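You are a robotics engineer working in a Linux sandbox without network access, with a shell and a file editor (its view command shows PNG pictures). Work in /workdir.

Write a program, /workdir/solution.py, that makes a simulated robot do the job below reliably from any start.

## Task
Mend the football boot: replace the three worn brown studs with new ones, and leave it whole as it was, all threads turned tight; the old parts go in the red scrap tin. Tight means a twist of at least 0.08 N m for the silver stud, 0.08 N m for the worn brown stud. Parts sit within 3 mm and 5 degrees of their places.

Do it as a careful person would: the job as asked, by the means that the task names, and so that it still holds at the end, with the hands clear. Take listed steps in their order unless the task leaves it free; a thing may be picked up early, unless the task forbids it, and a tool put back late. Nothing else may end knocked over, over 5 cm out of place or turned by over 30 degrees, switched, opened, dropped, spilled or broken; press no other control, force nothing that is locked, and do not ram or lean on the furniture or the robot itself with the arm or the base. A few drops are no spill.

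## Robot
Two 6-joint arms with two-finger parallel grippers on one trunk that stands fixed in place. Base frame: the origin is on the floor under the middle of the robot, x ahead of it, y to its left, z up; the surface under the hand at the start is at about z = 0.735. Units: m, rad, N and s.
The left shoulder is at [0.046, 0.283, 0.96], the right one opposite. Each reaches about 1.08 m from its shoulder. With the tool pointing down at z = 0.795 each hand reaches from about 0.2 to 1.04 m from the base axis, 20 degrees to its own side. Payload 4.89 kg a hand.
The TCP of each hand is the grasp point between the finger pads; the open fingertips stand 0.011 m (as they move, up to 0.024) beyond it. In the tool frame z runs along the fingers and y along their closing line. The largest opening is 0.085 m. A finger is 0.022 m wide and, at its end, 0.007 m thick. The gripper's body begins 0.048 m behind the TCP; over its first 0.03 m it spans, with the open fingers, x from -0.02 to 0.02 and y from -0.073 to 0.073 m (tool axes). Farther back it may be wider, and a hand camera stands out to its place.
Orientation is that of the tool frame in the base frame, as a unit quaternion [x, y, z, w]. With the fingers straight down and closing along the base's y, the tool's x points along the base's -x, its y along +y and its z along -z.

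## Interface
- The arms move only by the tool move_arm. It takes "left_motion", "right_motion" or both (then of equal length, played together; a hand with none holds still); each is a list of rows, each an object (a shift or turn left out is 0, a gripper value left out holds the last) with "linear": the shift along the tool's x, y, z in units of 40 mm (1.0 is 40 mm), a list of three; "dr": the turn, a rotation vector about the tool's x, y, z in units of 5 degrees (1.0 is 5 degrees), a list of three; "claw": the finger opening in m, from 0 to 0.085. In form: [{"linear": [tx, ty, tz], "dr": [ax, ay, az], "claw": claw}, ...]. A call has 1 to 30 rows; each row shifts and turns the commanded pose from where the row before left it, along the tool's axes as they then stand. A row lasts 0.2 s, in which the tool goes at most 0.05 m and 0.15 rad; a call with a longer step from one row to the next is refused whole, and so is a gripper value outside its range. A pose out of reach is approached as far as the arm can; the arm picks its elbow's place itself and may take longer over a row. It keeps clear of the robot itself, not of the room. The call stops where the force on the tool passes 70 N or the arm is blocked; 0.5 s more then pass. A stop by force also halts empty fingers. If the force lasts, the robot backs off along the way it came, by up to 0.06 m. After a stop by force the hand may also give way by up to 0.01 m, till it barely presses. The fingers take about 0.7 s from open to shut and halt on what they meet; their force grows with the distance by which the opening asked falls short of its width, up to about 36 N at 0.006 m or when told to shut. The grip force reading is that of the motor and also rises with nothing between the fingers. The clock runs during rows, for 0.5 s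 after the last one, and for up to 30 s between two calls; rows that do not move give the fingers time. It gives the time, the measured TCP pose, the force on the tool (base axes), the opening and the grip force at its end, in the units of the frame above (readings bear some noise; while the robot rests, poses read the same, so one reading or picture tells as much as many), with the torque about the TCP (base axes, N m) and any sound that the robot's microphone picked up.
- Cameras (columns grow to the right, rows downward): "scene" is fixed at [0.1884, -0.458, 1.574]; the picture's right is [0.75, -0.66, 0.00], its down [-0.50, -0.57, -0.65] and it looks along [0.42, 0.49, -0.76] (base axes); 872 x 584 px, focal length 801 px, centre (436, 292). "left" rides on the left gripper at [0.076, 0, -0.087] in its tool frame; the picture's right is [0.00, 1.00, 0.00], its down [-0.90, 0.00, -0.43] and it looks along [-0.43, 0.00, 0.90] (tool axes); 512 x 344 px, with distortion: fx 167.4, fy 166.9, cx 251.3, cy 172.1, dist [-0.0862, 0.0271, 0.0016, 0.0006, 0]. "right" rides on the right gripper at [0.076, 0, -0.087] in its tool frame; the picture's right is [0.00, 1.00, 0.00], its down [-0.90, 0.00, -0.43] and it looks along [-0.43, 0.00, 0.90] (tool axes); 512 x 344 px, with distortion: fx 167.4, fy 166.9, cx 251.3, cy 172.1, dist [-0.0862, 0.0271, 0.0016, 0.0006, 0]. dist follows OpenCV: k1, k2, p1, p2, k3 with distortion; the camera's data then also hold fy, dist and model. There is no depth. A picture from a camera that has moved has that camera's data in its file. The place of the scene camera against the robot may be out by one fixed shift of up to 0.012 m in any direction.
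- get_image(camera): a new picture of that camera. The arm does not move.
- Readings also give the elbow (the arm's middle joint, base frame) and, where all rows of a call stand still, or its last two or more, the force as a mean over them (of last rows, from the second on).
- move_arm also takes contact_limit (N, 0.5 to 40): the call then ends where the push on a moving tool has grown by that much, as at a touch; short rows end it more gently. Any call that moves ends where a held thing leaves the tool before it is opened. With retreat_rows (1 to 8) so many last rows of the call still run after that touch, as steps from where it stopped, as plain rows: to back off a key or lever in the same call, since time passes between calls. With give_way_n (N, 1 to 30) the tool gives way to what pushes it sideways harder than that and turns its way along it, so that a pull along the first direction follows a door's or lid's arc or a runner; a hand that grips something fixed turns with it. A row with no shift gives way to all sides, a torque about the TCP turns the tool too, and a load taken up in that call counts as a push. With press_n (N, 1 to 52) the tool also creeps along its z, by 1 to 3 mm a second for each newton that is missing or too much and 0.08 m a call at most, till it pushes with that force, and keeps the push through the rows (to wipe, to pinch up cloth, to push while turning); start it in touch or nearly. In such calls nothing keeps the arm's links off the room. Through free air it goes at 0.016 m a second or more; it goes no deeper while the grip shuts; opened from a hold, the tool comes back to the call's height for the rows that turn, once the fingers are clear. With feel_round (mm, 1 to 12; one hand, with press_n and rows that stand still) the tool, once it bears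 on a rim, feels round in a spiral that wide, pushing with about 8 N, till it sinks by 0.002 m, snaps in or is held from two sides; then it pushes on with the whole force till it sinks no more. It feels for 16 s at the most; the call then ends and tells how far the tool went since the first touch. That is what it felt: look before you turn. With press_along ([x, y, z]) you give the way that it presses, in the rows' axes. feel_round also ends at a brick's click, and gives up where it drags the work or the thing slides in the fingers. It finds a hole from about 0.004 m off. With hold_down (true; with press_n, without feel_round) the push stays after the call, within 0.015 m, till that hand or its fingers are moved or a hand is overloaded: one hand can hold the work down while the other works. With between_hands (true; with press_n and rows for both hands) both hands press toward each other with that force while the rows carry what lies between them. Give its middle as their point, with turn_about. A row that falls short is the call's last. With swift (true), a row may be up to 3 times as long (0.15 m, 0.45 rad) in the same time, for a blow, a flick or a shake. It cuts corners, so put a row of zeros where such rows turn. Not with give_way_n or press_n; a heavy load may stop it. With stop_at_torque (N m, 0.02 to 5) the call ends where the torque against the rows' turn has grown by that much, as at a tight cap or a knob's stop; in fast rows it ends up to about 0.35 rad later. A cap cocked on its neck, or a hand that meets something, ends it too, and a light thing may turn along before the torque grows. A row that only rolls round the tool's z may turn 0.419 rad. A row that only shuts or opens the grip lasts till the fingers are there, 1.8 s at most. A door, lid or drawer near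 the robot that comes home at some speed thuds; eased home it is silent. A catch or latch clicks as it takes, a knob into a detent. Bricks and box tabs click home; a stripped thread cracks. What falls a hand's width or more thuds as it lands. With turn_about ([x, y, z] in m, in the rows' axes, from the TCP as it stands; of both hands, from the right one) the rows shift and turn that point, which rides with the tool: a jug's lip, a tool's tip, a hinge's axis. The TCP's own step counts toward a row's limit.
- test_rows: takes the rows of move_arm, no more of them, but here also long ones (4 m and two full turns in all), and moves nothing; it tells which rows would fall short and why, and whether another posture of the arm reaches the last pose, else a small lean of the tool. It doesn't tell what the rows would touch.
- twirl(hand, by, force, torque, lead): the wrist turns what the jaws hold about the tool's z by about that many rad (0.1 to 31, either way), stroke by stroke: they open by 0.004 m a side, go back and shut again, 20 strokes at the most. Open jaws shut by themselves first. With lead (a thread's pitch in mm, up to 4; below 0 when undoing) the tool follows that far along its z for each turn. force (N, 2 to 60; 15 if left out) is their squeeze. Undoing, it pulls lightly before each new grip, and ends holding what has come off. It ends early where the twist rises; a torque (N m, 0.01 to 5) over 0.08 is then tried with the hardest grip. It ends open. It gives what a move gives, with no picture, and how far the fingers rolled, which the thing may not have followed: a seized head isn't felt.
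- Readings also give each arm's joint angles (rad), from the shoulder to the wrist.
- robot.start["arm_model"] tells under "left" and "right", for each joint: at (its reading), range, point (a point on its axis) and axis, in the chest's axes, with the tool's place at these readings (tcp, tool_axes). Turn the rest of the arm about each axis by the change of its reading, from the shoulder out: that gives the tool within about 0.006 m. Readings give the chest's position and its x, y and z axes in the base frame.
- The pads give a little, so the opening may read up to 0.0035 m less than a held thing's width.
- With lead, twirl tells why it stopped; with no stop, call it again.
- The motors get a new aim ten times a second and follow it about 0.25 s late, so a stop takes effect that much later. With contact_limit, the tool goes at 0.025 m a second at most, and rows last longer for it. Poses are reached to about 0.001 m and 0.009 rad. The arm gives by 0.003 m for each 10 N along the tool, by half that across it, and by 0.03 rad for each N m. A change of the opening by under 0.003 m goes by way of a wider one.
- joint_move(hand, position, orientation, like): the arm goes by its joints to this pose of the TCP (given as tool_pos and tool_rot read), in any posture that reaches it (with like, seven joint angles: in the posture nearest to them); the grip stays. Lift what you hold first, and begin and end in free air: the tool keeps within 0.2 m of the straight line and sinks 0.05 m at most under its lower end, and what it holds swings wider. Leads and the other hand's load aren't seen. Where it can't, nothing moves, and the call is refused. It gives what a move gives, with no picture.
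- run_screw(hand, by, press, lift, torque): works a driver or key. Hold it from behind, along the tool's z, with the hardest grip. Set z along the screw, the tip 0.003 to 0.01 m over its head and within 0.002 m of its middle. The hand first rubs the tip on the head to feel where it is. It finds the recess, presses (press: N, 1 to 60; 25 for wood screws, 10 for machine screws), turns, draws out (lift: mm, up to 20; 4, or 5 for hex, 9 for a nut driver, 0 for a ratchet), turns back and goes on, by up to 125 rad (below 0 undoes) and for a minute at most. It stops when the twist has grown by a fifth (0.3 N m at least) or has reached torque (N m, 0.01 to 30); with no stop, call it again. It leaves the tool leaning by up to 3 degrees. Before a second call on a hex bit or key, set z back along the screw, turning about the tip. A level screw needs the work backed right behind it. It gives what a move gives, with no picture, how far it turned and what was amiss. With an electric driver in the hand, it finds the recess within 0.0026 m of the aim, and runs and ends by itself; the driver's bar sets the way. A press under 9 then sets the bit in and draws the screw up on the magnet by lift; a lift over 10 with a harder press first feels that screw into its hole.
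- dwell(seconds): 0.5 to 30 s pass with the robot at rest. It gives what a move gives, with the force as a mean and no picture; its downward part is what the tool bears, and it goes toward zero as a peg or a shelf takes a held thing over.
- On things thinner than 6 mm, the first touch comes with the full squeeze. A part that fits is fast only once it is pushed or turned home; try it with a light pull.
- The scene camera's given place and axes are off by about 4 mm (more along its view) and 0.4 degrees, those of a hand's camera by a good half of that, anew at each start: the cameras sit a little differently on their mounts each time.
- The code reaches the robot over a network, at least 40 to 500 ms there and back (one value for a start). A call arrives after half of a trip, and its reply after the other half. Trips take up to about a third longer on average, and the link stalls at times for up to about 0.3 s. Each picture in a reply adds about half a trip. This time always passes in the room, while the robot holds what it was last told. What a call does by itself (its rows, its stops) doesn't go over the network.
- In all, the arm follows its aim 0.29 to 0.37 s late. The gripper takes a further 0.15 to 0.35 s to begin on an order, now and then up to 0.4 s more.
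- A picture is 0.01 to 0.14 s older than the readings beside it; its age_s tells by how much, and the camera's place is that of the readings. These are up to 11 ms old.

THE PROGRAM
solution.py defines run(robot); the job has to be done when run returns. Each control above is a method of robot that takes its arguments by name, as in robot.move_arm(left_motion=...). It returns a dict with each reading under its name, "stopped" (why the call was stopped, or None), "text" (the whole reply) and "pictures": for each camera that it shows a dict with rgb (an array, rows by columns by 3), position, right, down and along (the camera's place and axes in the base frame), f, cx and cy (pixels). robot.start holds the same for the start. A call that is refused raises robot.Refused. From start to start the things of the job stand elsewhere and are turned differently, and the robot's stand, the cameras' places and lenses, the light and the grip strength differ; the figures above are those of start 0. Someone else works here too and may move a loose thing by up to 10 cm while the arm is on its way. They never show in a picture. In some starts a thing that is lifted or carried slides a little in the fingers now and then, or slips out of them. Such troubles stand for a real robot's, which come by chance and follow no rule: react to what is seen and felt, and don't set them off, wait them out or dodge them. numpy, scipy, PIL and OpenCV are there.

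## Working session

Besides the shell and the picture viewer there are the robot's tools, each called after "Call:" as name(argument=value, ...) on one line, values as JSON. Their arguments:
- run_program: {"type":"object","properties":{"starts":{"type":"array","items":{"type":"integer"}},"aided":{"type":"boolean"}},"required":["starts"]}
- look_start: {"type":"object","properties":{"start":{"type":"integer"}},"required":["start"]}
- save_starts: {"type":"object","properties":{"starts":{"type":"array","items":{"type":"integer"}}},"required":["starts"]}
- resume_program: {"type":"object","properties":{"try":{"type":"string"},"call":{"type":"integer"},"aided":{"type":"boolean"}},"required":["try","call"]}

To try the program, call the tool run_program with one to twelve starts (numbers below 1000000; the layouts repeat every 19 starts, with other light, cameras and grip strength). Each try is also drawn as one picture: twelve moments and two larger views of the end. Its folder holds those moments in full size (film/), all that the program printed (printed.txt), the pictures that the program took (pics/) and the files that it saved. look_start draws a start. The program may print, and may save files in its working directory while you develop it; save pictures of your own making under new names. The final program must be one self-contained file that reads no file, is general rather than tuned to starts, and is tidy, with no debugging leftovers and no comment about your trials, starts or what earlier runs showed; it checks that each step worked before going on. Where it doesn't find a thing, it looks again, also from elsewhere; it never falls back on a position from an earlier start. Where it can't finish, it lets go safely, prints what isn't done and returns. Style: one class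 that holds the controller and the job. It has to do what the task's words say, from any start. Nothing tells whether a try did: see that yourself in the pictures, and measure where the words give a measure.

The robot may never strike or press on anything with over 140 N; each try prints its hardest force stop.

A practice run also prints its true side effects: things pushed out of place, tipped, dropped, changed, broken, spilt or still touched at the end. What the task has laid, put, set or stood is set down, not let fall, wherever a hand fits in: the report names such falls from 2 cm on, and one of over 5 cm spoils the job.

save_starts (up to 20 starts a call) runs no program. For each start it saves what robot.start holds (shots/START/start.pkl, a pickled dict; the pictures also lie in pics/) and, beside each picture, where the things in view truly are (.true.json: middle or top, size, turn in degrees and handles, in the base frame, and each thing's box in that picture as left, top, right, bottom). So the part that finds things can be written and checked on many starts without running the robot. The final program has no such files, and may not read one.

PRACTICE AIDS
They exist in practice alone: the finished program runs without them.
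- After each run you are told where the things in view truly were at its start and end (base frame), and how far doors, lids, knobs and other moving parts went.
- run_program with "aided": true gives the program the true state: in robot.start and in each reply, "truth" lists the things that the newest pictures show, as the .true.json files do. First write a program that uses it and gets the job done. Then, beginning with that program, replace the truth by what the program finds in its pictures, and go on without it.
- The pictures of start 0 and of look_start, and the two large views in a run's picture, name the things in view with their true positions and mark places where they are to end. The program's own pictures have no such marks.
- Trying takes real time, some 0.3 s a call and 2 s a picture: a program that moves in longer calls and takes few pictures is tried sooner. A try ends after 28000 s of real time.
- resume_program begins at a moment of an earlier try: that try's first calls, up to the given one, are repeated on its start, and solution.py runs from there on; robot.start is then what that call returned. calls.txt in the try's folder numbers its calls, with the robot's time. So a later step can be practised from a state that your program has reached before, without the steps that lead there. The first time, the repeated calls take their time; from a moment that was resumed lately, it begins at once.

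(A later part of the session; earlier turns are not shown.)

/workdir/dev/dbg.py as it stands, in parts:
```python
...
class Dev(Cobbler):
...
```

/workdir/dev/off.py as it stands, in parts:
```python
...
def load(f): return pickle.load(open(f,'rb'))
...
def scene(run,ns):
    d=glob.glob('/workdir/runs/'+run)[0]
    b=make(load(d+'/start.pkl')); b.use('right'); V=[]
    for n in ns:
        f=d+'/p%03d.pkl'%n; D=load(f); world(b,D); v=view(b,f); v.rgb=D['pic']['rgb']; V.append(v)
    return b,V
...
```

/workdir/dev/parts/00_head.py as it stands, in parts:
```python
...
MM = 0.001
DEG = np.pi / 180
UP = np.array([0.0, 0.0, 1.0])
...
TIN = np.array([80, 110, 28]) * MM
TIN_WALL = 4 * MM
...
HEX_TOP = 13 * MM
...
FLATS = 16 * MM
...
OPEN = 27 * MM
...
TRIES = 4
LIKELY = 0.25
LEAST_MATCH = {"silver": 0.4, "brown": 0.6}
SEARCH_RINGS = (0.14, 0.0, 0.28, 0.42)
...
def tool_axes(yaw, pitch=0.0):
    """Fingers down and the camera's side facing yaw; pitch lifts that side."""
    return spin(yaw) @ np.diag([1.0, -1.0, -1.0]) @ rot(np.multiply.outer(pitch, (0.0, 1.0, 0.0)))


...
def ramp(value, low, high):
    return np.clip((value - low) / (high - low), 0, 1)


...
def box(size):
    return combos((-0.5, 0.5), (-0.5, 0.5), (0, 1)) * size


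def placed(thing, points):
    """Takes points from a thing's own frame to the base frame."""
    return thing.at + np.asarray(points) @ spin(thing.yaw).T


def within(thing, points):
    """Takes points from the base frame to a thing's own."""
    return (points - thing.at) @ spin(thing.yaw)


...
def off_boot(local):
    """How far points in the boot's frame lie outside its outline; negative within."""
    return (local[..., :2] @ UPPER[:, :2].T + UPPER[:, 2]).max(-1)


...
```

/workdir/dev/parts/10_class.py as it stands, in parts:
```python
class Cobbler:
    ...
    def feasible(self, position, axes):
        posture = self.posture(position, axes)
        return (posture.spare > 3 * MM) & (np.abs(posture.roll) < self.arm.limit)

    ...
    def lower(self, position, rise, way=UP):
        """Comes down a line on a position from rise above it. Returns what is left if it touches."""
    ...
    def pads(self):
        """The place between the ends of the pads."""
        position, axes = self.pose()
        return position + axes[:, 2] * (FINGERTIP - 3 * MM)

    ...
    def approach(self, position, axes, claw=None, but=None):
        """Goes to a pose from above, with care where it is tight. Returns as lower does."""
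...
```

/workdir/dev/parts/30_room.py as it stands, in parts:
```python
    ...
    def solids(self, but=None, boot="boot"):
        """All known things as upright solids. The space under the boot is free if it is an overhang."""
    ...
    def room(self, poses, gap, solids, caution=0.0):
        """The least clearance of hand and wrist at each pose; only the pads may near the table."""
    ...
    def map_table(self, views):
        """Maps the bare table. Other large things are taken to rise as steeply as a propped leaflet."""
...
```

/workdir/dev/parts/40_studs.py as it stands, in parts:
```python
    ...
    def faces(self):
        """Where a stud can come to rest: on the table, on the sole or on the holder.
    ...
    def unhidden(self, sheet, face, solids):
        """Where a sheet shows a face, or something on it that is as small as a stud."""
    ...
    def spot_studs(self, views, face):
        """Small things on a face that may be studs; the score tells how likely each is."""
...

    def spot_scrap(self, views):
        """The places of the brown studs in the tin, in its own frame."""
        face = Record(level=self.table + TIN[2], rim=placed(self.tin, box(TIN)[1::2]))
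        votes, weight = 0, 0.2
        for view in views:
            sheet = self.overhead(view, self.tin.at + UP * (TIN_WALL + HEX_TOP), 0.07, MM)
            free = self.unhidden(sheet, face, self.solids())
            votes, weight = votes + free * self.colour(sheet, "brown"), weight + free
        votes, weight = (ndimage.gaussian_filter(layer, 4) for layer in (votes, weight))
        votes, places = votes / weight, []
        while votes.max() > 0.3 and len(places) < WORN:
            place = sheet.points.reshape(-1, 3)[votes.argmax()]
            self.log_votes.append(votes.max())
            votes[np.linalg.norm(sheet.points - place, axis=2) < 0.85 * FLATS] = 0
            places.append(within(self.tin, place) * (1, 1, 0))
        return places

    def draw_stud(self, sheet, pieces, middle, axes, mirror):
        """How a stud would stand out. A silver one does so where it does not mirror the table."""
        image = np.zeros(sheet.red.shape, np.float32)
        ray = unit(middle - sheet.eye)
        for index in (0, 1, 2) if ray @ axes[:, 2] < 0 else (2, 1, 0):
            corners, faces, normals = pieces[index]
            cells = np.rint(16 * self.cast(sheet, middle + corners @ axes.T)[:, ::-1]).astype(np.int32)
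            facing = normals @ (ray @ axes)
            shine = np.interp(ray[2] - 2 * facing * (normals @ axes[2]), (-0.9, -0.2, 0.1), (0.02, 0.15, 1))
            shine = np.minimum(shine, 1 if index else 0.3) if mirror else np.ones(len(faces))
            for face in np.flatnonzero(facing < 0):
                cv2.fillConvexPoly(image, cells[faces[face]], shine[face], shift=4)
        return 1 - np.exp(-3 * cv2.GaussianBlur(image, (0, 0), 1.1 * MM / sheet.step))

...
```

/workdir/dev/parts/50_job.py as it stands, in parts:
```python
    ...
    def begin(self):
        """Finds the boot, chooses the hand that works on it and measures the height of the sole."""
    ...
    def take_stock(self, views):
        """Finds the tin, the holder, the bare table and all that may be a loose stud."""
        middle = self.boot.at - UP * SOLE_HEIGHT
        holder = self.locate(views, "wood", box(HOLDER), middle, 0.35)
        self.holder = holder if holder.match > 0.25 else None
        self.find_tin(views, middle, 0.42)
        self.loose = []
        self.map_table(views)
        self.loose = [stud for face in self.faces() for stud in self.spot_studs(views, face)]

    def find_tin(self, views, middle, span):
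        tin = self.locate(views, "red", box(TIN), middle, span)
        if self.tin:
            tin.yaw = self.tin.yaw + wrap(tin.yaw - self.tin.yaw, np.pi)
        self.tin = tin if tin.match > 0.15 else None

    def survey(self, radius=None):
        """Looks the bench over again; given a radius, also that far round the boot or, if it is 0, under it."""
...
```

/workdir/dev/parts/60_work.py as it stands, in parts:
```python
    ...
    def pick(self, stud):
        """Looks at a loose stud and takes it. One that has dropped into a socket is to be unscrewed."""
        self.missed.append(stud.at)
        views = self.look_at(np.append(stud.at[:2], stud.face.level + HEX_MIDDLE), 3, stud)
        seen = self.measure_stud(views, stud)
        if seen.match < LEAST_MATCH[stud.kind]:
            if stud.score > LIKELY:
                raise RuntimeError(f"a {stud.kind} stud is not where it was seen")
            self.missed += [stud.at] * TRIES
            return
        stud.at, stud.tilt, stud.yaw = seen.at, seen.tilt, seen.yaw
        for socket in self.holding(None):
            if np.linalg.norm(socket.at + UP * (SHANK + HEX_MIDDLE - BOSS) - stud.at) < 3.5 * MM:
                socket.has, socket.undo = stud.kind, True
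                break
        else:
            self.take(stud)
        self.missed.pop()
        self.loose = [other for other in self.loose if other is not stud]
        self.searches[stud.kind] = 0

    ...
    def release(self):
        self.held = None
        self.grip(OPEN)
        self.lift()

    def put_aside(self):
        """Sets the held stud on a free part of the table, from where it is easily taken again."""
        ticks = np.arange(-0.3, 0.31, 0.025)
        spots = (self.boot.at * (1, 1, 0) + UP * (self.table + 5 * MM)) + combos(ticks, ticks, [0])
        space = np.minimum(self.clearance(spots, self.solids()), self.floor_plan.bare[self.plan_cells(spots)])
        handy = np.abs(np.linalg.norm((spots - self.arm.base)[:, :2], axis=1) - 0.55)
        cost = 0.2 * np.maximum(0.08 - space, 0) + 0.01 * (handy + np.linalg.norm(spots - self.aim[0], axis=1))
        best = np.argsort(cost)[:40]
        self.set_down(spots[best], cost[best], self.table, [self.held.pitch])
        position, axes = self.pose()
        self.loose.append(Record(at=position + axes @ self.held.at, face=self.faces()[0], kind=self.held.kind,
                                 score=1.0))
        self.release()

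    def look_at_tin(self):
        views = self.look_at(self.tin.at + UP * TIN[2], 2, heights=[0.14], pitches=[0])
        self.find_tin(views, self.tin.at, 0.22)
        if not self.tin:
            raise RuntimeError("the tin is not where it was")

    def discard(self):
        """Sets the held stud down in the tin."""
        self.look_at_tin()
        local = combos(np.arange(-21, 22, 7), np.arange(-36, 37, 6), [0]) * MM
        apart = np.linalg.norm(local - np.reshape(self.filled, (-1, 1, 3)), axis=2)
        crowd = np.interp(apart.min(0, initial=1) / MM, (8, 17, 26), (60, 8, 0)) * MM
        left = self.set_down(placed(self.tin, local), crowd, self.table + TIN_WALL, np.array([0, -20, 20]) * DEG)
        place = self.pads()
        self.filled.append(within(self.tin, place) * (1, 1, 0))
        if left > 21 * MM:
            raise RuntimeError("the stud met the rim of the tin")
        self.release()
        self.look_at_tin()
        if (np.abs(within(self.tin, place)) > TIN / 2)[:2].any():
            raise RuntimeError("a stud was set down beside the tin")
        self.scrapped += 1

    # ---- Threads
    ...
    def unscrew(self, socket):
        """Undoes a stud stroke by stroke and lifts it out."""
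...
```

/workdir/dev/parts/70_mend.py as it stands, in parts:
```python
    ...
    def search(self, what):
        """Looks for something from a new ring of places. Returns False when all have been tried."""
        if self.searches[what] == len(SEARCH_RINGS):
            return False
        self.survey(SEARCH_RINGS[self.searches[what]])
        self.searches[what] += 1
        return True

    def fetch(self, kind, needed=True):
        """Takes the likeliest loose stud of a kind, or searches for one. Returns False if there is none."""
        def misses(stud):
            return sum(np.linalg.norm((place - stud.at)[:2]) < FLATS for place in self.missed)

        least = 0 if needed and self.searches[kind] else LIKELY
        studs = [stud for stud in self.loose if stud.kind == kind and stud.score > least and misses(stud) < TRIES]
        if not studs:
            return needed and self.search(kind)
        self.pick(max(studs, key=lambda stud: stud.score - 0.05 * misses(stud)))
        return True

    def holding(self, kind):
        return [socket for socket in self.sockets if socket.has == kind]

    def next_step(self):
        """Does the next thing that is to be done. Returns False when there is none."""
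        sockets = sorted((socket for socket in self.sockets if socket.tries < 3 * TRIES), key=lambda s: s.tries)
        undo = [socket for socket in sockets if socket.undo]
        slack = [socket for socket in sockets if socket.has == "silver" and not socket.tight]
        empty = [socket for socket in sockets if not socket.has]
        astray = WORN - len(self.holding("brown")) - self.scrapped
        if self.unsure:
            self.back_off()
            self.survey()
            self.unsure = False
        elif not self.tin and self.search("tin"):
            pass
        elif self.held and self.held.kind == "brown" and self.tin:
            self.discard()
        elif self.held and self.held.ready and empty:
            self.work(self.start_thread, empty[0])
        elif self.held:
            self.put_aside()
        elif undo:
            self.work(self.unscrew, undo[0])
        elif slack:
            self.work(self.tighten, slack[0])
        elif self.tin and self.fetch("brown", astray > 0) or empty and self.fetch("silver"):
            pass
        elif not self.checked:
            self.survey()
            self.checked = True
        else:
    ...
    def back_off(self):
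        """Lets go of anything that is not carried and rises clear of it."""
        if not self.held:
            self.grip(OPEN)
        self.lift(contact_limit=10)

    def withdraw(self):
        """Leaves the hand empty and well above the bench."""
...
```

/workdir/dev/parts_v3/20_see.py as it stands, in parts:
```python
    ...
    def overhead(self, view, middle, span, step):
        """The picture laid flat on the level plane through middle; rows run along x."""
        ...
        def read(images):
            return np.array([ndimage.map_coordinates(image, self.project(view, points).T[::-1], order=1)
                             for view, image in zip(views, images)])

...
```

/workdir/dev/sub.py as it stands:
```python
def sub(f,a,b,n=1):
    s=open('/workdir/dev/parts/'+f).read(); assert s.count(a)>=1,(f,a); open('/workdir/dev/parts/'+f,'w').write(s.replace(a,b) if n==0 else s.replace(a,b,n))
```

```bash
cd /workdir/dev; cat > t31.py <<'E'
from off import *
C=[]
for run,ns,T in load('tinpairs.pkl'):
    b,V=scene(run,ns); b.find_tin(V,b.tin.at,0.1)
    T=[t for t in np.array(T) if (np.abs(within(b.tin,t)*(1,1,0))<TIN/2).all()]
    face=Record(level=b.table+TIN[2],rim=placed(b.tin,box(TIN)[1::2])); S=[]
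    for v in V:
        sh=b.overhead(v,b.tin.at+UP*(TIN_WALL+HEX_TOP),0.07,MM); S.append((sh.red,sh.blue,sh.light,b.unhidden(sh,face,b.solids())))
    C.append((run[4:],ns[0],S,sh.points,T))
pickle.dump(C,open('tin.pkl','wb'))
E
python3 t31.py; cat > t32.py <<'E'
from off import *
C=load('tin.pkl')
def ev(f,name):
    real=[];false=[]
    for run,n,S,pts,T in C:
        votes=sum(free*f(r,b,l,free) for r,b,l,free in S); w=0.2+sum(s[3]*1. for s in S)
        v=ndimage.gaussian_filter(votes,4)/ndimage.gaussian_filter(w,4); sc=[]
        for i in range(4):
            p=pts.reshape(-1,3)[v.argmax()]; sc.append(v.max()); v[np.linalg.norm(pts-p,axis=2)<0.9*FLATS]=0
        if len(T): real.append(sc[len(T)-1])
        false.append(sc[len(T)])
    print(name,np.sort(real)[:8],np.median(real).round(2),np.sort(false)[-6:])
for k in (0,0.15,0.3):
  for lo,hi in ((-0.05,-0.15),(-0.1,-0.2),(-0.15,-0.25)):
    ev(lambda r,b,l,free:ramp(b+k*r-np.median((b+k*r)[free]),lo,hi)*ramp(r,0.8,0.6)*ramp(r,0.15,0.25),(k,lo,hi))
E
python3 t32.py
```

```text
(0, -0.05, -0.15) [0.19 0.22 0.25 0.25 0.26 0.33 0.35 0.39] 0.77 [0.43 0.43 0.45 0.45 0.45 0.45]
(0, -0.1, -0.2) [0.09 0.16 0.18 0.19 0.2  0.21 0.27 0.28] 0.69 [0.37 0.39 0.4  0.43 0.44 0.44]
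(0, -0.15, -0.25) [0.01 0.03 0.04 0.08 0.09 0.09 0.1  0.11] 0.44 [0.29 0.32 0.34 0.34 0.34 0.35]
(0.15, -0.05, -0.15) [0.33 0.38 0.38 0.39 0.41 0.41 0.41 0.41] 0.8 [0.46 0.46 0.46 0.46 0.46 0.59]
(0.15, -0.1, -0.2) [0.22 0.27 0.31 0.31 0.33 0.36 0.4  0.4 ] 0.78 [0.43 0.44 0.45 0.45 0.45 0.48]
(0.15, -0.15, -0.25) [0.18 0.21 0.22 0.24 0.26 0.31 0.33 0.37] 0.75 [0.38 0.39 0.43 0.43 0.44 0.45]
(0.3, -0.05, -0.15) [0.39 0.4  0.4  0.41 0.42 0.42 0.42 0.42] 0.8 [0.48 0.48 0.48 0.48 0.48 0.61]
(0.3, -0.1, -0.2) [0.37 0.38 0.39 0.4  0.4  0.41 0.41 0.41] 0.79 [0.46 0.47 0.47 0.47 0.47 0.61]
(0.3, -0.15, -0.25) [0.32 0.35 0.35 0.35 0.35 0.37 0.38 0.39] 0.78 [0.43 0.43 0.44 0.44 0.45 0.6 ]
```

```bash
cd /workdir/dev; cat > t32.py <<'E'
from off import *
C=load('tin.pkl')
def ev(f,name,sig,size):
    real=[];false=[]
    for run,n,S,pts,T in C:
        votes=sum(free*f(r,b,l,free) for r,b,l,free in S); w=0.2+sum(s[3]*1. for s in S)
        v=ndimage.gaussian_filter(votes,sig)/ndimage.gaussian_filter(w,sig)
        sc=sorted(v[v==ndimage.maximum_filter(v,size)],reverse=True)+[0]*4
        if len(T): real.append(sc[len(T)-1])
        false.append(sc[len(T)])
    print(name,sig,size,np.sort(real)[:10],np.median(real).round(2),np.sort(false)[-6:])
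for sig,size in ((4,15),(4,21),(5,15)):
  for k,lo,hi in ((0.3,-0.1,-0.2),(0.3,-0.15,-0.25),(0.2,-0.08,-0.18)):
    ev(lambda r,b,l,free:ramp(b+k*r-np.median((b+k*r)[free]),lo,hi)*ramp(r,0.8,0.6)*ramp(r,0.15,0.25),(k,lo,hi),sig,size)
E
python3 t32.py
```

```text
(0.3, -0.1, -0.2) 4 15 [0.24 0.37 0.38 0.39 0.4  0.4  0.4  0.41 0.41 0.41] 0.79 [0.46 0.47 0.47 0.47 0.47 0.61]
(0.3, -0.15, -0.25) 4 15 [0.32 0.34 0.35 0.35 0.35 0.35 0.37 0.38 0.39 0.39] 0.78 [0.43 0.43 0.44 0.44 0.45 0.6 ]
(0.2, -0.08, -0.18) 4 15 [0.16 0.33 0.37 0.38 0.38 0.4  0.4  0.4  0.4  0.41] 0.79 [0.45 0.45 0.45 0.46 0.46 0.6 ]
(0.3, -0.1, -0.2) 4 21 [0.24 0.37 0.37 0.38 0.39 0.4  0.4  0.4  0.41 0.41] 0.79 [0.46 0.46 0.47 0.47 0.47 0.61]
(0.3, -0.15, -0.25) 4 21 [0.15 0.32 0.34 0.35 0.35 0.35 0.35 0.37 0.38 0.39] 0.78 [0.43 0.43 0.44 0.44 0.45 0.6 ]
(0.2, -0.08, -0.18) 4 21 [0.16 0.31 0.33 0.37 0.38 0.38 0.4  0.4  0.4  0.4 ] 0.79 [0.45 0.45 0.45 0.45 0.46 0.6 ]
(0.3, -0.1, -0.2) 5 15 [0.19 0.29 0.29 0.31 0.32 0.33 0.34 0.34 0.34 0.35] 0.67 [0.39 0.39 0.39 0.41 0.41 0.51]
(0.3, -0.15, -0.25) 5 15 [0.11 0.22 0.25 0.26 0.27 0.29 0.29 0.3  0.3  0.31] 0.65 [0.36 0.37 0.38 0.39 0.39 0.5 ]
(0.2, -0.08, -0.18) 5 15 [0.13 0.25 0.26 0.3  0.31 0.32 0.33 0.34 0.34 0.34] 0.67 [0.39 0.39 0.39 0.39 0.39 0.5 ]
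```

```bash
cd /workdir/dev; sed -i "s/^C=load('tin.pkl')/C=[c for c in load('tin.pkl') if not pickle.loads(load(glob.glob('..\/runs\/02[01]_'+c[0])[-1]+'\/p%03d.pkl'%c[1])['world'])['held'] and len(glob.glob('..\/runs\/02[01]_'+c[0]))==1]; print(len(C))/" t32.py; python3 t32.py
```

```text
40
(0.3, -0.1, -0.2) 4 15 [0.39 0.41 0.66 0.7  0.71 0.71 0.71 0.71 0.72 0.73] 0.79 [0.46 0.46 0.47 0.47 0.47 0.61]
(0.3, -0.15, -0.25) 4 15 [0.35 0.35 0.63 0.63 0.66 0.67 0.68 0.69 0.69 0.7 ] 0.78 [0.43 0.43 0.43 0.44 0.45 0.6 ]
(0.2, -0.08, -0.18) 4 15 [0.37 0.4  0.65 0.66 0.69 0.7  0.7  0.7  0.72 0.72] 0.79 [0.45 0.45 0.45 0.46 0.46 0.6 ]
(0.3, -0.1, -0.2) 4 21 [0.37 0.39 0.41 0.47 0.66 0.7  0.71 0.71 0.72 0.73] 0.79 [0.45 0.46 0.46 0.47 0.47 0.61]
(0.3, -0.15, -0.25) 4 21 [0.35 0.35 0.41 0.63 0.63 0.66 0.67 0.68 0.69 0.7 ] 0.78 [0.43 0.43 0.43 0.44 0.45 0.6 ]
(0.2, -0.08, -0.18) 4 21 [0.31 0.37 0.4  0.46 0.65 0.66 0.69 0.7  0.72 0.72] 0.79 [0.44 0.45 0.45 0.45 0.46 0.6 ]
(0.3, -0.1, -0.2) 5 15 [0.29 0.34 0.35 0.37 0.52 0.56 0.57 0.6  0.6  0.6 ] 0.67 [0.38 0.39 0.39 0.39 0.41 0.51]
(0.3, -0.15, -0.25) 5 15 [0.22 0.3  0.3  0.31 0.49 0.53 0.54 0.55 0.55 0.58] 0.65 [0.36 0.36 0.38 0.39 0.39 0.5 ]
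(0.2, -0.08, -0.18) 5 15 [0.25 0.32 0.35 0.35 0.52 0.56 0.57 0.58 0.59 0.6 ] 0.67 [0.38 0.39 0.39 0.39 0.39 0.5 ]
```

```bash
cd /workdir/dev; cat > t33.py <<'E'
from off import *
C=load('tin.pkl'); ims=[]
f=lambda r,b,l,free:ramp(b+0.3*r-np.median((b+0.3*r)[free]),-0.15,-0.25)*ramp(r,0.8,0.6)*ramp(r,0.15,0.25)
for run,n,S,pts,T in C:
    votes=sum(free*f(r,b,l,free) for r,b,l,free in S); w=0.2+sum(s[3]*1. for s in S)
    v=ndimage.gaussian_filter(votes,4)/ndimage.gaussian_filter(w,4)
    sc=sorted(v[v==ndimage.maximum_filter(v,15)],reverse=True)+[0]*4
    if sc[len(T)]>0.35 or len(T) and sc[len(T)-1]<0.4:
        row=[]
        for r,b,l,free in S:
            im=np.exp(np.dstack([l+b-0.2,l,l+r-0.2])); row+=[(255*im/np.percentile(im,99)).clip(0,255),np.dstack([free*80,free*80,255*free*f(r,b,l,free)])]
        im=np.hstack(row).astype(np.uint8).copy(); cv2.putText(im,'%s %d %d'%(run,n,len(T)),(145,12),0,0.4,(255,255,255)); ims.append(im)
print(len(ims)); ims=ims[::2][:12]
cv2.imwrite('m.png',np.hstack([np.vstack(ims[:len(ims)//2]),np.vstack(ims[len(ims)//2:len(ims)//2*2])]))
E
python3 t33.py
```

```text
56
```

View /workdir/dev/m.png

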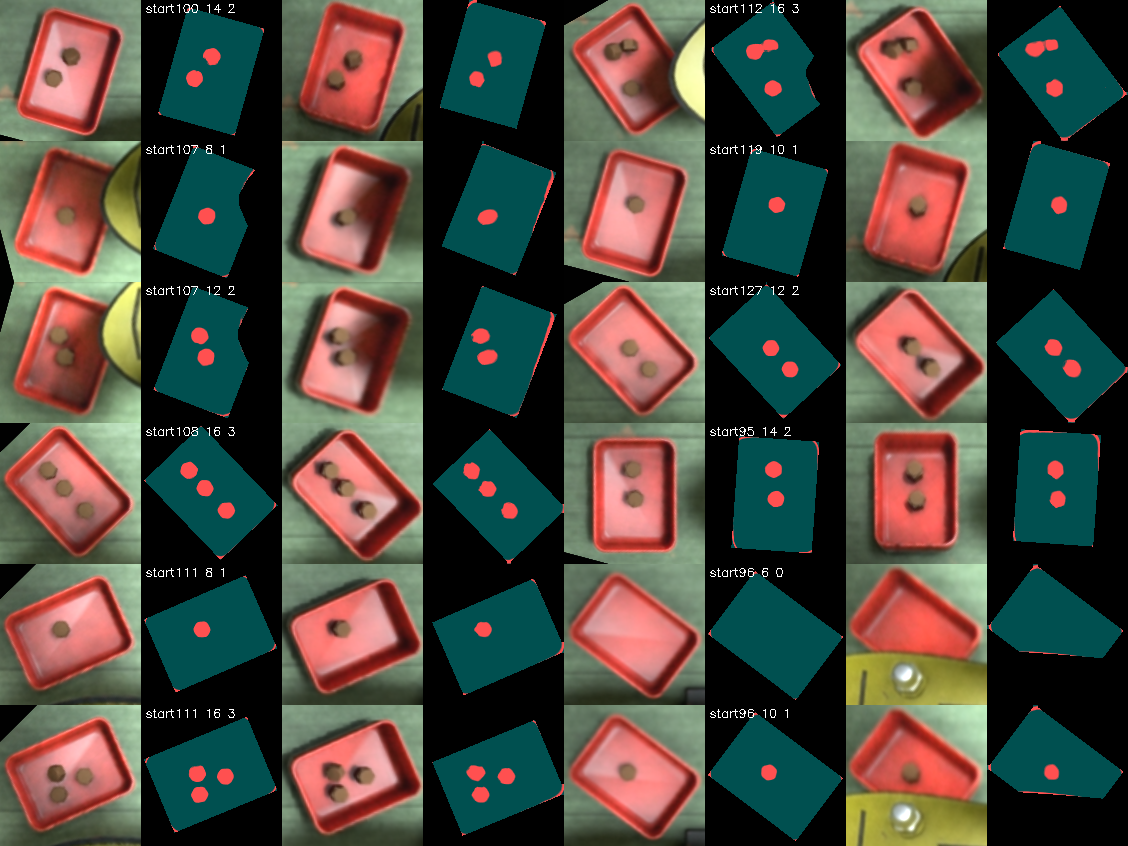

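```bash
cd /workdir/dev; python3 - <<'E'
s=open('parts/40_studs.py').read()
a=s.index('    def spot_scrap'); b=s.index('    def draw_stud')
s=s[:a]+'''    def spot_scrap(self, views):
        """The places of the brown studs in the tin, in its own frame."""
        mouth = Record(level=self.table + TIN[2], rim=placed(self.tin, box(TIN)[1::2]))
        votes, weight = 0, 0.2
        for view in views:
            sheet = self.overhead(view, self.tin.at + UP * (TIN_WALL + HEX_TOP), 0.07, MM)
            free = self.unhidden(sheet, mouth, self.solids())
            tint = sheet.blue + 0.3 * sheet.red
            brown = ramp(tint - np.median(tint[free]), -0.12, -0.22) if free.any() else 0
            brown = brown * free * ramp(sheet.red, 0.8, 0.6) * ramp(sheet.red, 0.15, 0.25)
            votes, weight = votes + ndimage.grey_opening(brown, 6), weight + free
        votes = ndimage.gaussian_filter(votes / weight, 4)
        peaks = (votes == ndimage.maximum_filter(votes, 15)) & (votes > 0.25)
        return list(within(self.tin, sheet.points[peaks]) * (1, 1, 0))

'''+s[b:]
open('parts/40_studs.py','w').write(s)
E
cat > t30.py <<'E'
from off import *
from collections import Counter
R=Counter(); err=[]
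for run,ns,T in load('tinpairs.pkl'):
    b,V=scene(run,ns); b.find_tin(V,b.tin.at,0.1); P=b.spot_scrap(V)
    T=[within(b.tin,np.array(t))*(1,1,0) for t in T]; T=[t for t in T if (np.abs(t)<TIN/2).all()]
    R[(bool(b.held),len(P)-len(T))]+=1
    if len(P)!=len(T): print(run,ns,len(P),len(T))
    elif T: err.append(max(min(np.linalg.norm(p-t) for p in P) for t in T)*1000)
print(R,np.sort(err)[-5:])
E
time python3 t30.py
```

```text
020_start112 [16, 17] 2 3
021_start129 [32, 33] 2 3
021_start135 [16, 17] 2 1
021_start142 [14, 15] 1 2
021_start142 [16, 17] 1 2
021_start142 [18, 19] 2 3
021_start99 [14, 15] 1 2
021_start99 [16, 17] 1 2
021_start99 [18, 19] 2 3
Counter({(True, 0): 67, (False, 0): 55, (False, -1): 6, (True, -1): 2, (False, 1): 1}) [3.79 3.83 3.87 4.6  4.92]
real	1m40.649s
user	1m37.324s
sys	0m1.313s
```

```bash
cd /workdir/dev; python3 - <<'E'
from sub import sub
sub('60_work.py','''            raise RuntimeError("the tin is not where it was")
''','''            raise RuntimeError("the tin is not where it was")
        scrap = self.spot_scrap(views)
        self.filled += scrap
        self.scrapped = max(self.scrapped, len(scrap))
''')
sub('60_work.py','''    def look_at_tin(self):
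''','''    def look_at_tin(self):
        """Measures the tin's place and counts what lies in it."""
''')
sub('60_work.py','''        place = self.pads()
        self.filled''','''        place, count = self.pads(), self.scrapped + 1
        self.filled''')
sub('60_work.py','''        self.scrapped += 1
''','''        self.scrapped = max(self.scrapped, count)
''')
sub('60_work.py','''        if seen.match < LEAST_MATCH[stud.kind]:
            if stud.score > LIKELY:
                raise RuntimeError(f"a {stud.kind} stud is not where it was seen")
            self.missed += [stud.at] * TRIES
            return
        stud.at, stud.tilt, stud.yaw = seen.at, seen.tilt, seen.yaw
''','''        if seen.match < LEAST_MATCH[stud.kind]:
            self.loose = [other for other in self.loose if other is not stud]
            if stud.score > LIKELY:
                raise RuntimeError(f"a {stud.kind} stud is not where it was seen")
            self.missed += [stud.at] * TRIES
            return
        stud.at, stud.tilt, stud.yaw, stud.score = seen.at, seen.tilt, seen.yaw, CERTAIN
''')
sub('60_work.py','''kind=self.held.kind,
                                 score=1.0))''','''kind=self.held.kind,
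                                 score=CERTAIN))''')
sub('00_head.py','LIKELY = 0.25\n','LIKELY, CERTAIN = 0.25, 1.0\n')
sub('50_job.py','''        self.loose = []
        self.map_table(views)
        self.loose = [stud for face in self.faces() for stud in self.spot_studs(views, face)]
''','''        known, self.loose = [stud for stud in self.loose if stud.score == CERTAIN], []
        self.map_table(views)
        self.loose = known + [stud for face in self.faces() for stud in self.spot_studs(views, face)
                              if all(np.linalg.norm(stud.at - other.at) > FLATS for other in known)]
''')
s=open('parts/70_mend.py').read()
a=s.index('    def fetch('); b=s.index('    def holding')
s=s[:a]+'''    def candidates(self, least=LIKELY):
        """The loose studs that are worth a try, the likeliest first."""
        def misses(stud):
            return sum(np.linalg.norm((place - stud.at)[:2]) < FLATS for place in self.missed)

        studs = [stud for stud in self.loose if stud.score > least and misses(stud) < TRIES]
        return sorted(studs, key=lambda stud: 0.05 * misses(stud) - stud.score)

    def fetch(self, kind, needed=True):
        """Takes the likeliest loose stud of a kind, or searches for one. Returns False if there is none."""
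        for stud in self.candidates(0 if needed and self.searches[kind] else LIKELY):
            if stud.kind == kind:
                self.pick(stud)
                return True
        return needed and self.search(kind)

'''+s[b:]
open('parts/70_mend.py','w').write(s)
sub('70_mend.py','''        if self.unsure:
            self.back_off()
            self.survey()
            self.unsure = False
''','''        on_sole = [stud for stud in self.candidates() if stud.face.level == self.boot.at[2]]
        if self.unsure:
            self.back_off()
            self.survey()
            if self.tin and astray > 0:
                self.look_at_tin()
            self.unsure = False
''')
sub('70_mend.py','''        elif undo:
''','''        elif on_sole:
            self.pick(on_sole[0])
        elif undo:
''')
E
cat > x6.py <<'E'
def run(robot):
    pickle.dump(dict(robot.start),open('start.pkl','wb'))
    b=Dev(robot); b.begin(); rng=np.random.default_rng(int(b.boot.at[0]*1e7))
    def hide():
        for _ in range(3000):
            p=placed(b.boot,(rng.uniform(0.01,0.12),rng.uniform(-0.04,0.04),0)); p[2]=b.table+0.017
            A=tool_axes(rng.uniform(0,6.28),rng.uniform(45,62)*DEG); q=p-A@b.held.at
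            P=[(q+0.09*(u*UP-k*A[:,2]),A) for k,u in((0,0),(.3,0),(.6,0),(1,0),(1,.5),(1,1))]
            if off_boot(within(b.boot,p))<-0.008 and all(b.feasible(*x) for x in P) and b.room(P,OPEN,b.solids(None,'overhang')).min()>0.004: break
        else: print('no hiding place'); return False
        b.approach(*P[3]); b.entry=b.aim[0]; r=b.lower(q,0.09,-A[:,2]); print('HIDE',b.held.kind,(within(b.boot,p)*1000).round(),r); b.release(); return True
    def recover(kind):
        b.survey(); keep=b.candidates
        b.candidates=lambda least=LIKELY:[s for s in keep(least) if all(np.linalg.norm((s.at-o)[:2])>0.02 for o in others)]
        for _ in range(14):
            try:
                if b.unsure: b.back_off(); b.survey(); b.unsure=False
                elif b.held: print('  got',kind,'at',round(b.state['time'])); break
                elif not b.fetch(kind): print('  NOT FOUND'); break
            except RuntimeError as e: print(' ',e); b.unsure=True
        del b.candidates
    try:
        b.fetch('silver'); others=[s.at for s in b.loose if s.score>0.2 and s.face.rim is None]
        if hide(): recover('silver')
        if b.held: b.put_aside()
        b.unscrew(b.holding('brown')[0])
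        if hide(): recover('brown')
        if b.held: b.discard()
    except RuntimeError as e: print('ERR',e)
    b.withdraw()
E
./mk.sh dbg.py x6.py
```

```text
(no output)
```

Call:
run_program(starts=[0,3,7,13,10,16], aided=true)

```text
start 0: the program ran to its end; ended at 799 s after 347 calls; force stops 0; side effects: none; picture: runs/023_start0/film.png
truly, at the start (base frame, m): silver stud middle [0.519, 0.054, 0.746], turned -129.0 degrees; silver stud middle [0.599, 0.048, 0.853], turned -90.0 degrees; silver stud middle [0.549, -0.074, 0.853], turned -90.0 degrees; silver stud middle [0.599, 0.106, 0.746], turned -164.0 degrees; silver stud middle [0.669, -0.163, 0.746], turned -68.0 degrees; silver stud middle [0.606, -0.13, 0.853], turned -90.0 degrees; worn brown stud middle [0.557, 0.048, 0.849], turned -90.0 degrees; worn brown stud middle [0.607, -0.074, 0.849], turned -90.0 degrees; worn brown stud middle [0.556, -0.13, 0.849], turned -90.0 degrees; scrap tin top [0.578, -0.263, 0.739], turned -90.0 degrees; stud holder middle [0.578, 0.142, 0.745], turned -90.0 degrees; red lace middle [0.57, 0.312, 0.745]; red lace tip middle [0.565, 0.322, 0.738], turned -91.0 degrees; red scrap tin middle [0.578, -0.263, 0.749], turned -90.0 degrees; lacing chart middle [0.888, 0.452, 0.87], turned -90.0 degrees; leaflet middle [0.841, -0.08, 0.868], turned -100.0 degrees
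truly, at the end (base frame, m): silver stud middle [0.519, 0.054, 0.746], turned -129.0 degrees; silver stud middle [0.599, 0.048, 0.853], turned -90.0 degrees; silver stud middle [0.549, -0.074, 0.853], turned -90.0 degrees; silver stud middle [0.599, 0.106, 0.746], turned -164.0 degrees; silver stud middle [0.43, -0.037, 0.743], turned -149.0 degrees; silver stud middle [0.606, -0.13, 0.853], turned -90.0 degrees; worn brown stud middle [0.57, -0.256, 0.746], turned 18.0 degrees; worn brown stud middle [0.607, -0.074, 0.849], turned -90.0 degrees; worn brown stud middle [0.556, -0.13, 0.849], turned -90.0 degrees; scrap tin top [0.578, -0.263, 0.739], turned -90.0 degrees; red scrap tin middle [0.578, -0.263, 0.749], turned -90.0 degrees; leaflet middle [0.841, -0.08, 0.868], turned -100.0 degrees
HIDE silver [118.  -2. -92.] None
  the stud slipped out of the fingers
  a silver stud is not where it was seen
  got silver at 450
HIDE brown [117.  19. -92.] None
  got brown at 764

start 3: the program ran to its end; ended at 966 s after 401 calls; force stops 0; side effects: none; picture: runs/023_start3/film.png
truly, at the start (base frame, m): silver stud middle [0.665, -0.062, 0.746], turned -145.0 degrees; silver stud middle [0.799, -0.052, 0.853], turned -90.0 degrees; silver stud middle [0.749, -0.174, 0.853], turned -90.0 degrees; silver stud middle [0.678, -0.214, 0.746], turned -137.0 degrees; silver stud middle [0.644, -0.136, 0.746], turned 113.0 degrees; silver stud middle [0.806, -0.23, 0.853], turned -90.0 degrees; worn brown stud middle [0.757, -0.052, 0.849], turned -90.0 degrees; worn brown stud middle [0.807, -0.174, 0.849], turned -90.0 degrees; worn brown stud middle [0.756, -0.23, 0.849], turned -90.0 degrees; scrap tin top [0.778, -0.363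, 0.739], turned -90.0 degrees; red scrap tin middle [0.778, -0.363, 0.749], turned -90.0 degrees; stud holder middle [0.778, 0.042, 0.745], turned -90.0 degrees; red lace middle [0.77, 0.212, 0.745]; red lace tip middle [0.765, 0.222, 0.738], turned -91.0 degrees
truly, at the end (base frame, m): silver stud middle [0.665, -0.062, 0.746], turned -145.0 degrees; silver stud middle [0.799, -0.052, 0.853], turned -90.0 degrees; silver stud middle [0.749, -0.174, 0.853], turned -90.0 degrees; silver stud middle [0.603, -0.276, 0.746], turned 29.0 degrees; silver stud middle [0.644, -0.136, 0.746], turned 113.0 degrees; silver stud middle [0.806, -0.23, 0.853], turned -90.0 degrees; worn brown stud middle [0.78, -0.26, 0.743], turned -126.0 degrees; worn brown stud middle [0.807, -0.174, 0.849], turned -90.0 degrees; worn brown stud middle [0.756, -0.23, 0.849], turned -90.0 degrees; scrap tin top [0.778, -0.363, 0.739], turned -90.0 degrees; red scrap tin middle [0.778, -0.363, 0.749], turned -90.0 degrees; leaflet middle [0.967, -0.199, 0.868], turned -92.0 degrees
HIDE silver [109.  12. -92.] None
  the fingers did not close on a stud
  a silver stud is not where it was seen
  got silver at 446
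HIDE brown [115.  -3. -92.] None
  NOT FOUND

start 7: the program ran to its end; ended at 735 s after 330 calls; force stops 0; side effects: none; picture: runs/023_start7/film.png
truly, at the start (base frame, m): silver stud middle [0.607, 0.151, 0.746], turned 126.0 degrees; silver stud middle [0.649, -0.002, 0.853], turned -90.0 degrees; silver stud middle [0.599, -0.124, 0.853], turned -90.0 degrees; silver stud middle [0.496, -0.055, 0.746], turned 55.0 degrees; silver stud middle [0.537, -0.037, 0.746], turned 54.0 degrees; silver stud middle [0.656, -0.18, 0.853], turned -90.0 degrees; worn brown stud middle [0.607, -0.002, 0.849], turned -90.0 degrees; worn brown stud middle [0.657, -0.124, 0.849], turned -90.0 degrees; worn brown stud middle [0.606, -0.18, 0.849], turned -90.0 degrees; scrap tin top [0.514, -0.159, 0.739], turned -146.0 degrees; red lace middle [0.62, 0.262, 0.745]; stud holder middle [0.628, 0.092, 0.745], turned -90.0 degrees; red lace tip middle [0.615, 0.272, 0.738], turned -91.0 degrees; red scrap tin middle [0.514, -0.159, 0.749], turned -146.0 degrees; leaflet middle [0.845, -0.119, 0.868], turned -87.0 degrees
truly, at the end (base frame, m): silver stud middle [0.607, 0.151, 0.746], turned 126.0 degrees; silver stud middle [0.649, -0.002, 0.853], turned -90.0 degrees; silver stud middle [0.599, -0.124, 0.853], turned -90.0 degrees; silver stud middle [0.496, -0.055, 0.746], turned 55.0 degrees; silver stud middle [0.627, -0.406, 0.743], turned 97.0 degrees; silver stud middle [0.656, -0.18, 0.853], turned -90.0 degrees; worn brown stud middle [0.518, -0.15, 0.746], turned -39.0 degrees; worn brown stud middle [0.657, -0.124, 0.849], turned -90.0 degrees; worn brown stud middle [0.606, -0.18, 0.849], turned -90.0 degrees; scrap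 tin top [0.514, -0.159, 0.739], turned -146.0 degrees; red scrap tin middle [0.514, -0.159, 0.749], turned -146.0 degrees; leaflet middle [0.845, -0.119, 0.868], turned -87.0 degrees
HIDE silver [114.  23. -92.] None
  got silver at 308
HIDE brown [103.  23. -92.] None
  got brown at 689

start 13: the program ran to its end; ended at 761 s after 356 calls; force stops 0; side effects: none; picture: runs/023_start13/film.png
truly, at the start (base frame, m): silver stud middle [0.64, 0.219, 0.746], turned -112.0 degrees; silver stud middle [0.749, 0.048, 0.853], turned -90.0 degrees; silver stud middle [0.699, -0.074, 0.853], turned -90.0 degrees; silver stud middle [0.67, 0.094, 0.743], turned 156.0 degrees; silver stud middle [0.839, -0.14, 0.746], turned -7.0 degrees; silver stud middle [0.756, -0.13, 0.853], turned -90.0 degrees; worn brown stud middle [0.707, 0.048, 0.849], turned -90.0 degrees; worn brown stud middle [0.757, -0.074, 0.849], turned -90.0 degrees; worn brown stud middle [0.706, -0.13, 0.849], turned -90.0 degrees; scrap tin top [0.619, -0.124, 0.739], turned 134.0 degrees; stud holder middle [0.728, 0.142, 0.745], turned -90.0 degrees; red lace middle [0.72, 0.312, 0.745]; red lace tip middle [0.715, 0.322, 0.738], turned -91.0 degrees; red scrap tin middle [0.619, -0.124, 0.749], turned 134.0 degrees
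truly, at the end (base frame, m): silver stud middle [0.478, 0.074, 0.746], turned 76.0 degrees; silver stud middle [0.749, 0.048, 0.853], turned -90.0 degrees; silver stud middle [0.699, -0.074, 0.853], turned -90.0 degrees; silver stud middle [0.76, -0.155, 0.743], turned -67.0 degrees; silver stud middle [0.839, -0.14, 0.746], turned -7.0 degrees; silver stud middle [0.756, -0.13, 0.853], turned -90.0 degrees; worn brown stud middle [0.738, -0.156, 0.742], turned 178.0 degrees; worn brown stud middle [0.757, -0.074, 0.849], turned -90.0 degrees; worn brown stud middle [0.706, -0.13, 0.849], turned -90.0 degrees; scrap tin top [0.619, -0.124, 0.739], turned 134.0 degrees; leaflet middle [1.024, -0.131, 0.868], turned -89.0 degrees; red scrap tin middle [0.619, -0.124, 0.749], turned 134.0 degrees
HIDE silver [111.  25. -92.] None
  got silver at 214
HIDE brown [118.   3. -92.] None
  NOT FOUND

start 10: the program ran to its end; ended at 1112 s after 484 calls; force stops 0; side effects: none; picture: runs/023_start10/film.png
truly, at the start (base frame, m): silver stud middle [0.67, 0.109, 0.746], turned -147.0 degrees; silver stud middle [0.599, 0.048, 0.853], turned -90.0 degrees; silver stud middle [0.549, -0.074, 0.853], turned -90.0 degrees; silver stud middle [0.69, 0.159, 0.746], turned 13.0 degrees; silver stud middle [0.516, 0.098, 0.746], turned -79.0 degrees; silver stud middle [0.606, -0.13, 0.853], turned -90.0 degrees; worn brown stud middle [0.557, 0.048, 0.849], turned -90.0 degrees; worn brown stud middle [0.607, -0.074, 0.849], turned -90.0 degrees; worn brown stud middle [0.556, -0.13, 0.849], turned -90.0 degrees; scrap tin top [0.578, -0.263, 0.739], turned -90.0 degrees; stud holder middle [0.578, 0.142, 0.745], turned -90.0 degrees;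 red scrap tin middle [0.578, -0.263, 0.749], turned -90.0 degrees; red lace middle [0.569, 0.312, 0.745]; red lace tip middle [0.565, 0.322, 0.738], turned -91.0 degrees
truly, at the end (base frame, m): silver stud middle [0.67, 0.109, 0.746], turned -147.0 degrees; silver stud middle [0.599, 0.048, 0.853], turned -90.0 degrees; silver stud middle [0.549, -0.074, 0.853], turned -90.0 degrees; silver stud middle [0.69, 0.159, 0.746], turned 13.0 degrees; silver stud middle [0.432, -0.027, 0.745], turned 93.0 degrees; silver stud middle [0.606, -0.13, 0.853], turned -90.0 degrees; worn brown stud middle [0.586, -0.261, 0.747], turned -165.0 degrees; worn brown stud middle [0.607, -0.074, 0.849], turned -90.0 degrees; worn brown stud middle [0.556, -0.13, 0.849], turned -90.0 degrees; scrap tin top [0.578, -0.263, 0.739], turned -90.0 degrees; red scrap tin middle [0.578, -0.263, 0.749], turned -90.0 degrees; leaflet middle [0.902, -0.122, 0.868], turned -91.0 degrees
HIDE silver [107.   9. -92.] None
  there is no room to take a silver stud
  a silver stud is not where it was seen
  got silver at 497
HIDE brown [117.  11. -92.] None
  got brown at 1078

start 16: the program ran to its end; ended at 714 s after 362 calls; force stops 0; side effects: none; picture: runs/023_start16/film.png
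truly, at the start (base frame, m): silver stud middle [0.614, -0.003, 0.746], turned -155.0 degrees; silver stud middle [0.599, -0.152, 0.853], turned -90.0 degrees; silver stud middle [0.549, -0.274, 0.853], turned -90.0 degrees; silver stud middle [0.673, -0.005, 0.746], turned 129.0 degrees; silver stud middle [0.597, -0.097, 0.746], turned -4.0 degrees; silver stud middle [0.606, -0.33, 0.853], turned -90.0 degrees; worn brown stud middle [0.557, -0.152, 0.849], turned -90.0 degrees; worn brown stud middle [0.607, -0.274, 0.849], turned -90.0 degrees; worn brown stud middle [0.556, -0.33, 0.849], turned -90.0 degrees; scrap tin top [0.482, -0.322, 0.739], turned -156.0 degrees; red lace middle [0.57, 0.112, 0.745]; red lace tip middle [0.565, 0.122, 0.738], turned -91.0 degrees; stud holder middle [0.578, -0.058, 0.745], turned -90.0 degrees; red scrap tin middle [0.482, -0.322, 0.749], turned -156.0 degrees; leaflet middle [0.823, -0.268, 0.868], turned -77.0 degrees
truly, at the end (base frame, m): silver stud middle [0.614, -0.003, 0.746], turned -155.0 degrees; silver stud middle [0.599, -0.152, 0.853], turned -90.0 degrees; silver stud middle [0.549, -0.274, 0.853], turned -90.0 degrees; silver stud middle [0.673, -0.005, 0.746], turned 129.0 degrees; silver stud middle [0.603, -0.5, 0.743], turned -61.0 degrees; silver stud middle [0.606, -0.33, 0.853], turned -90.0 degrees; worn brown stud middle [0.472, -0.313, 0.747], turned -150.0 degrees; worn brown stud middle [0.607, -0.274, 0.849], turned -90.0 degrees; worn brown stud middle [0.556, -0.33, 0.849], turned -90.0 degrees; scrap tin top [0.482, -0.322, 0.739], turned -156.0 degrees; red scrap tin middle [0.482, -0.322, 0.749], turned -156.0 degrees; leaflet middle [0.823, -0.268, 0.868], turned -77.0 degrees
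HIDE silver [111.  17. -92.] None
  the stud slipped out of the fingers
  a silver stud is not where it was seen
  got silver at 389
HIDE brown [115.  16. -92.] None
  got brown at 678
```

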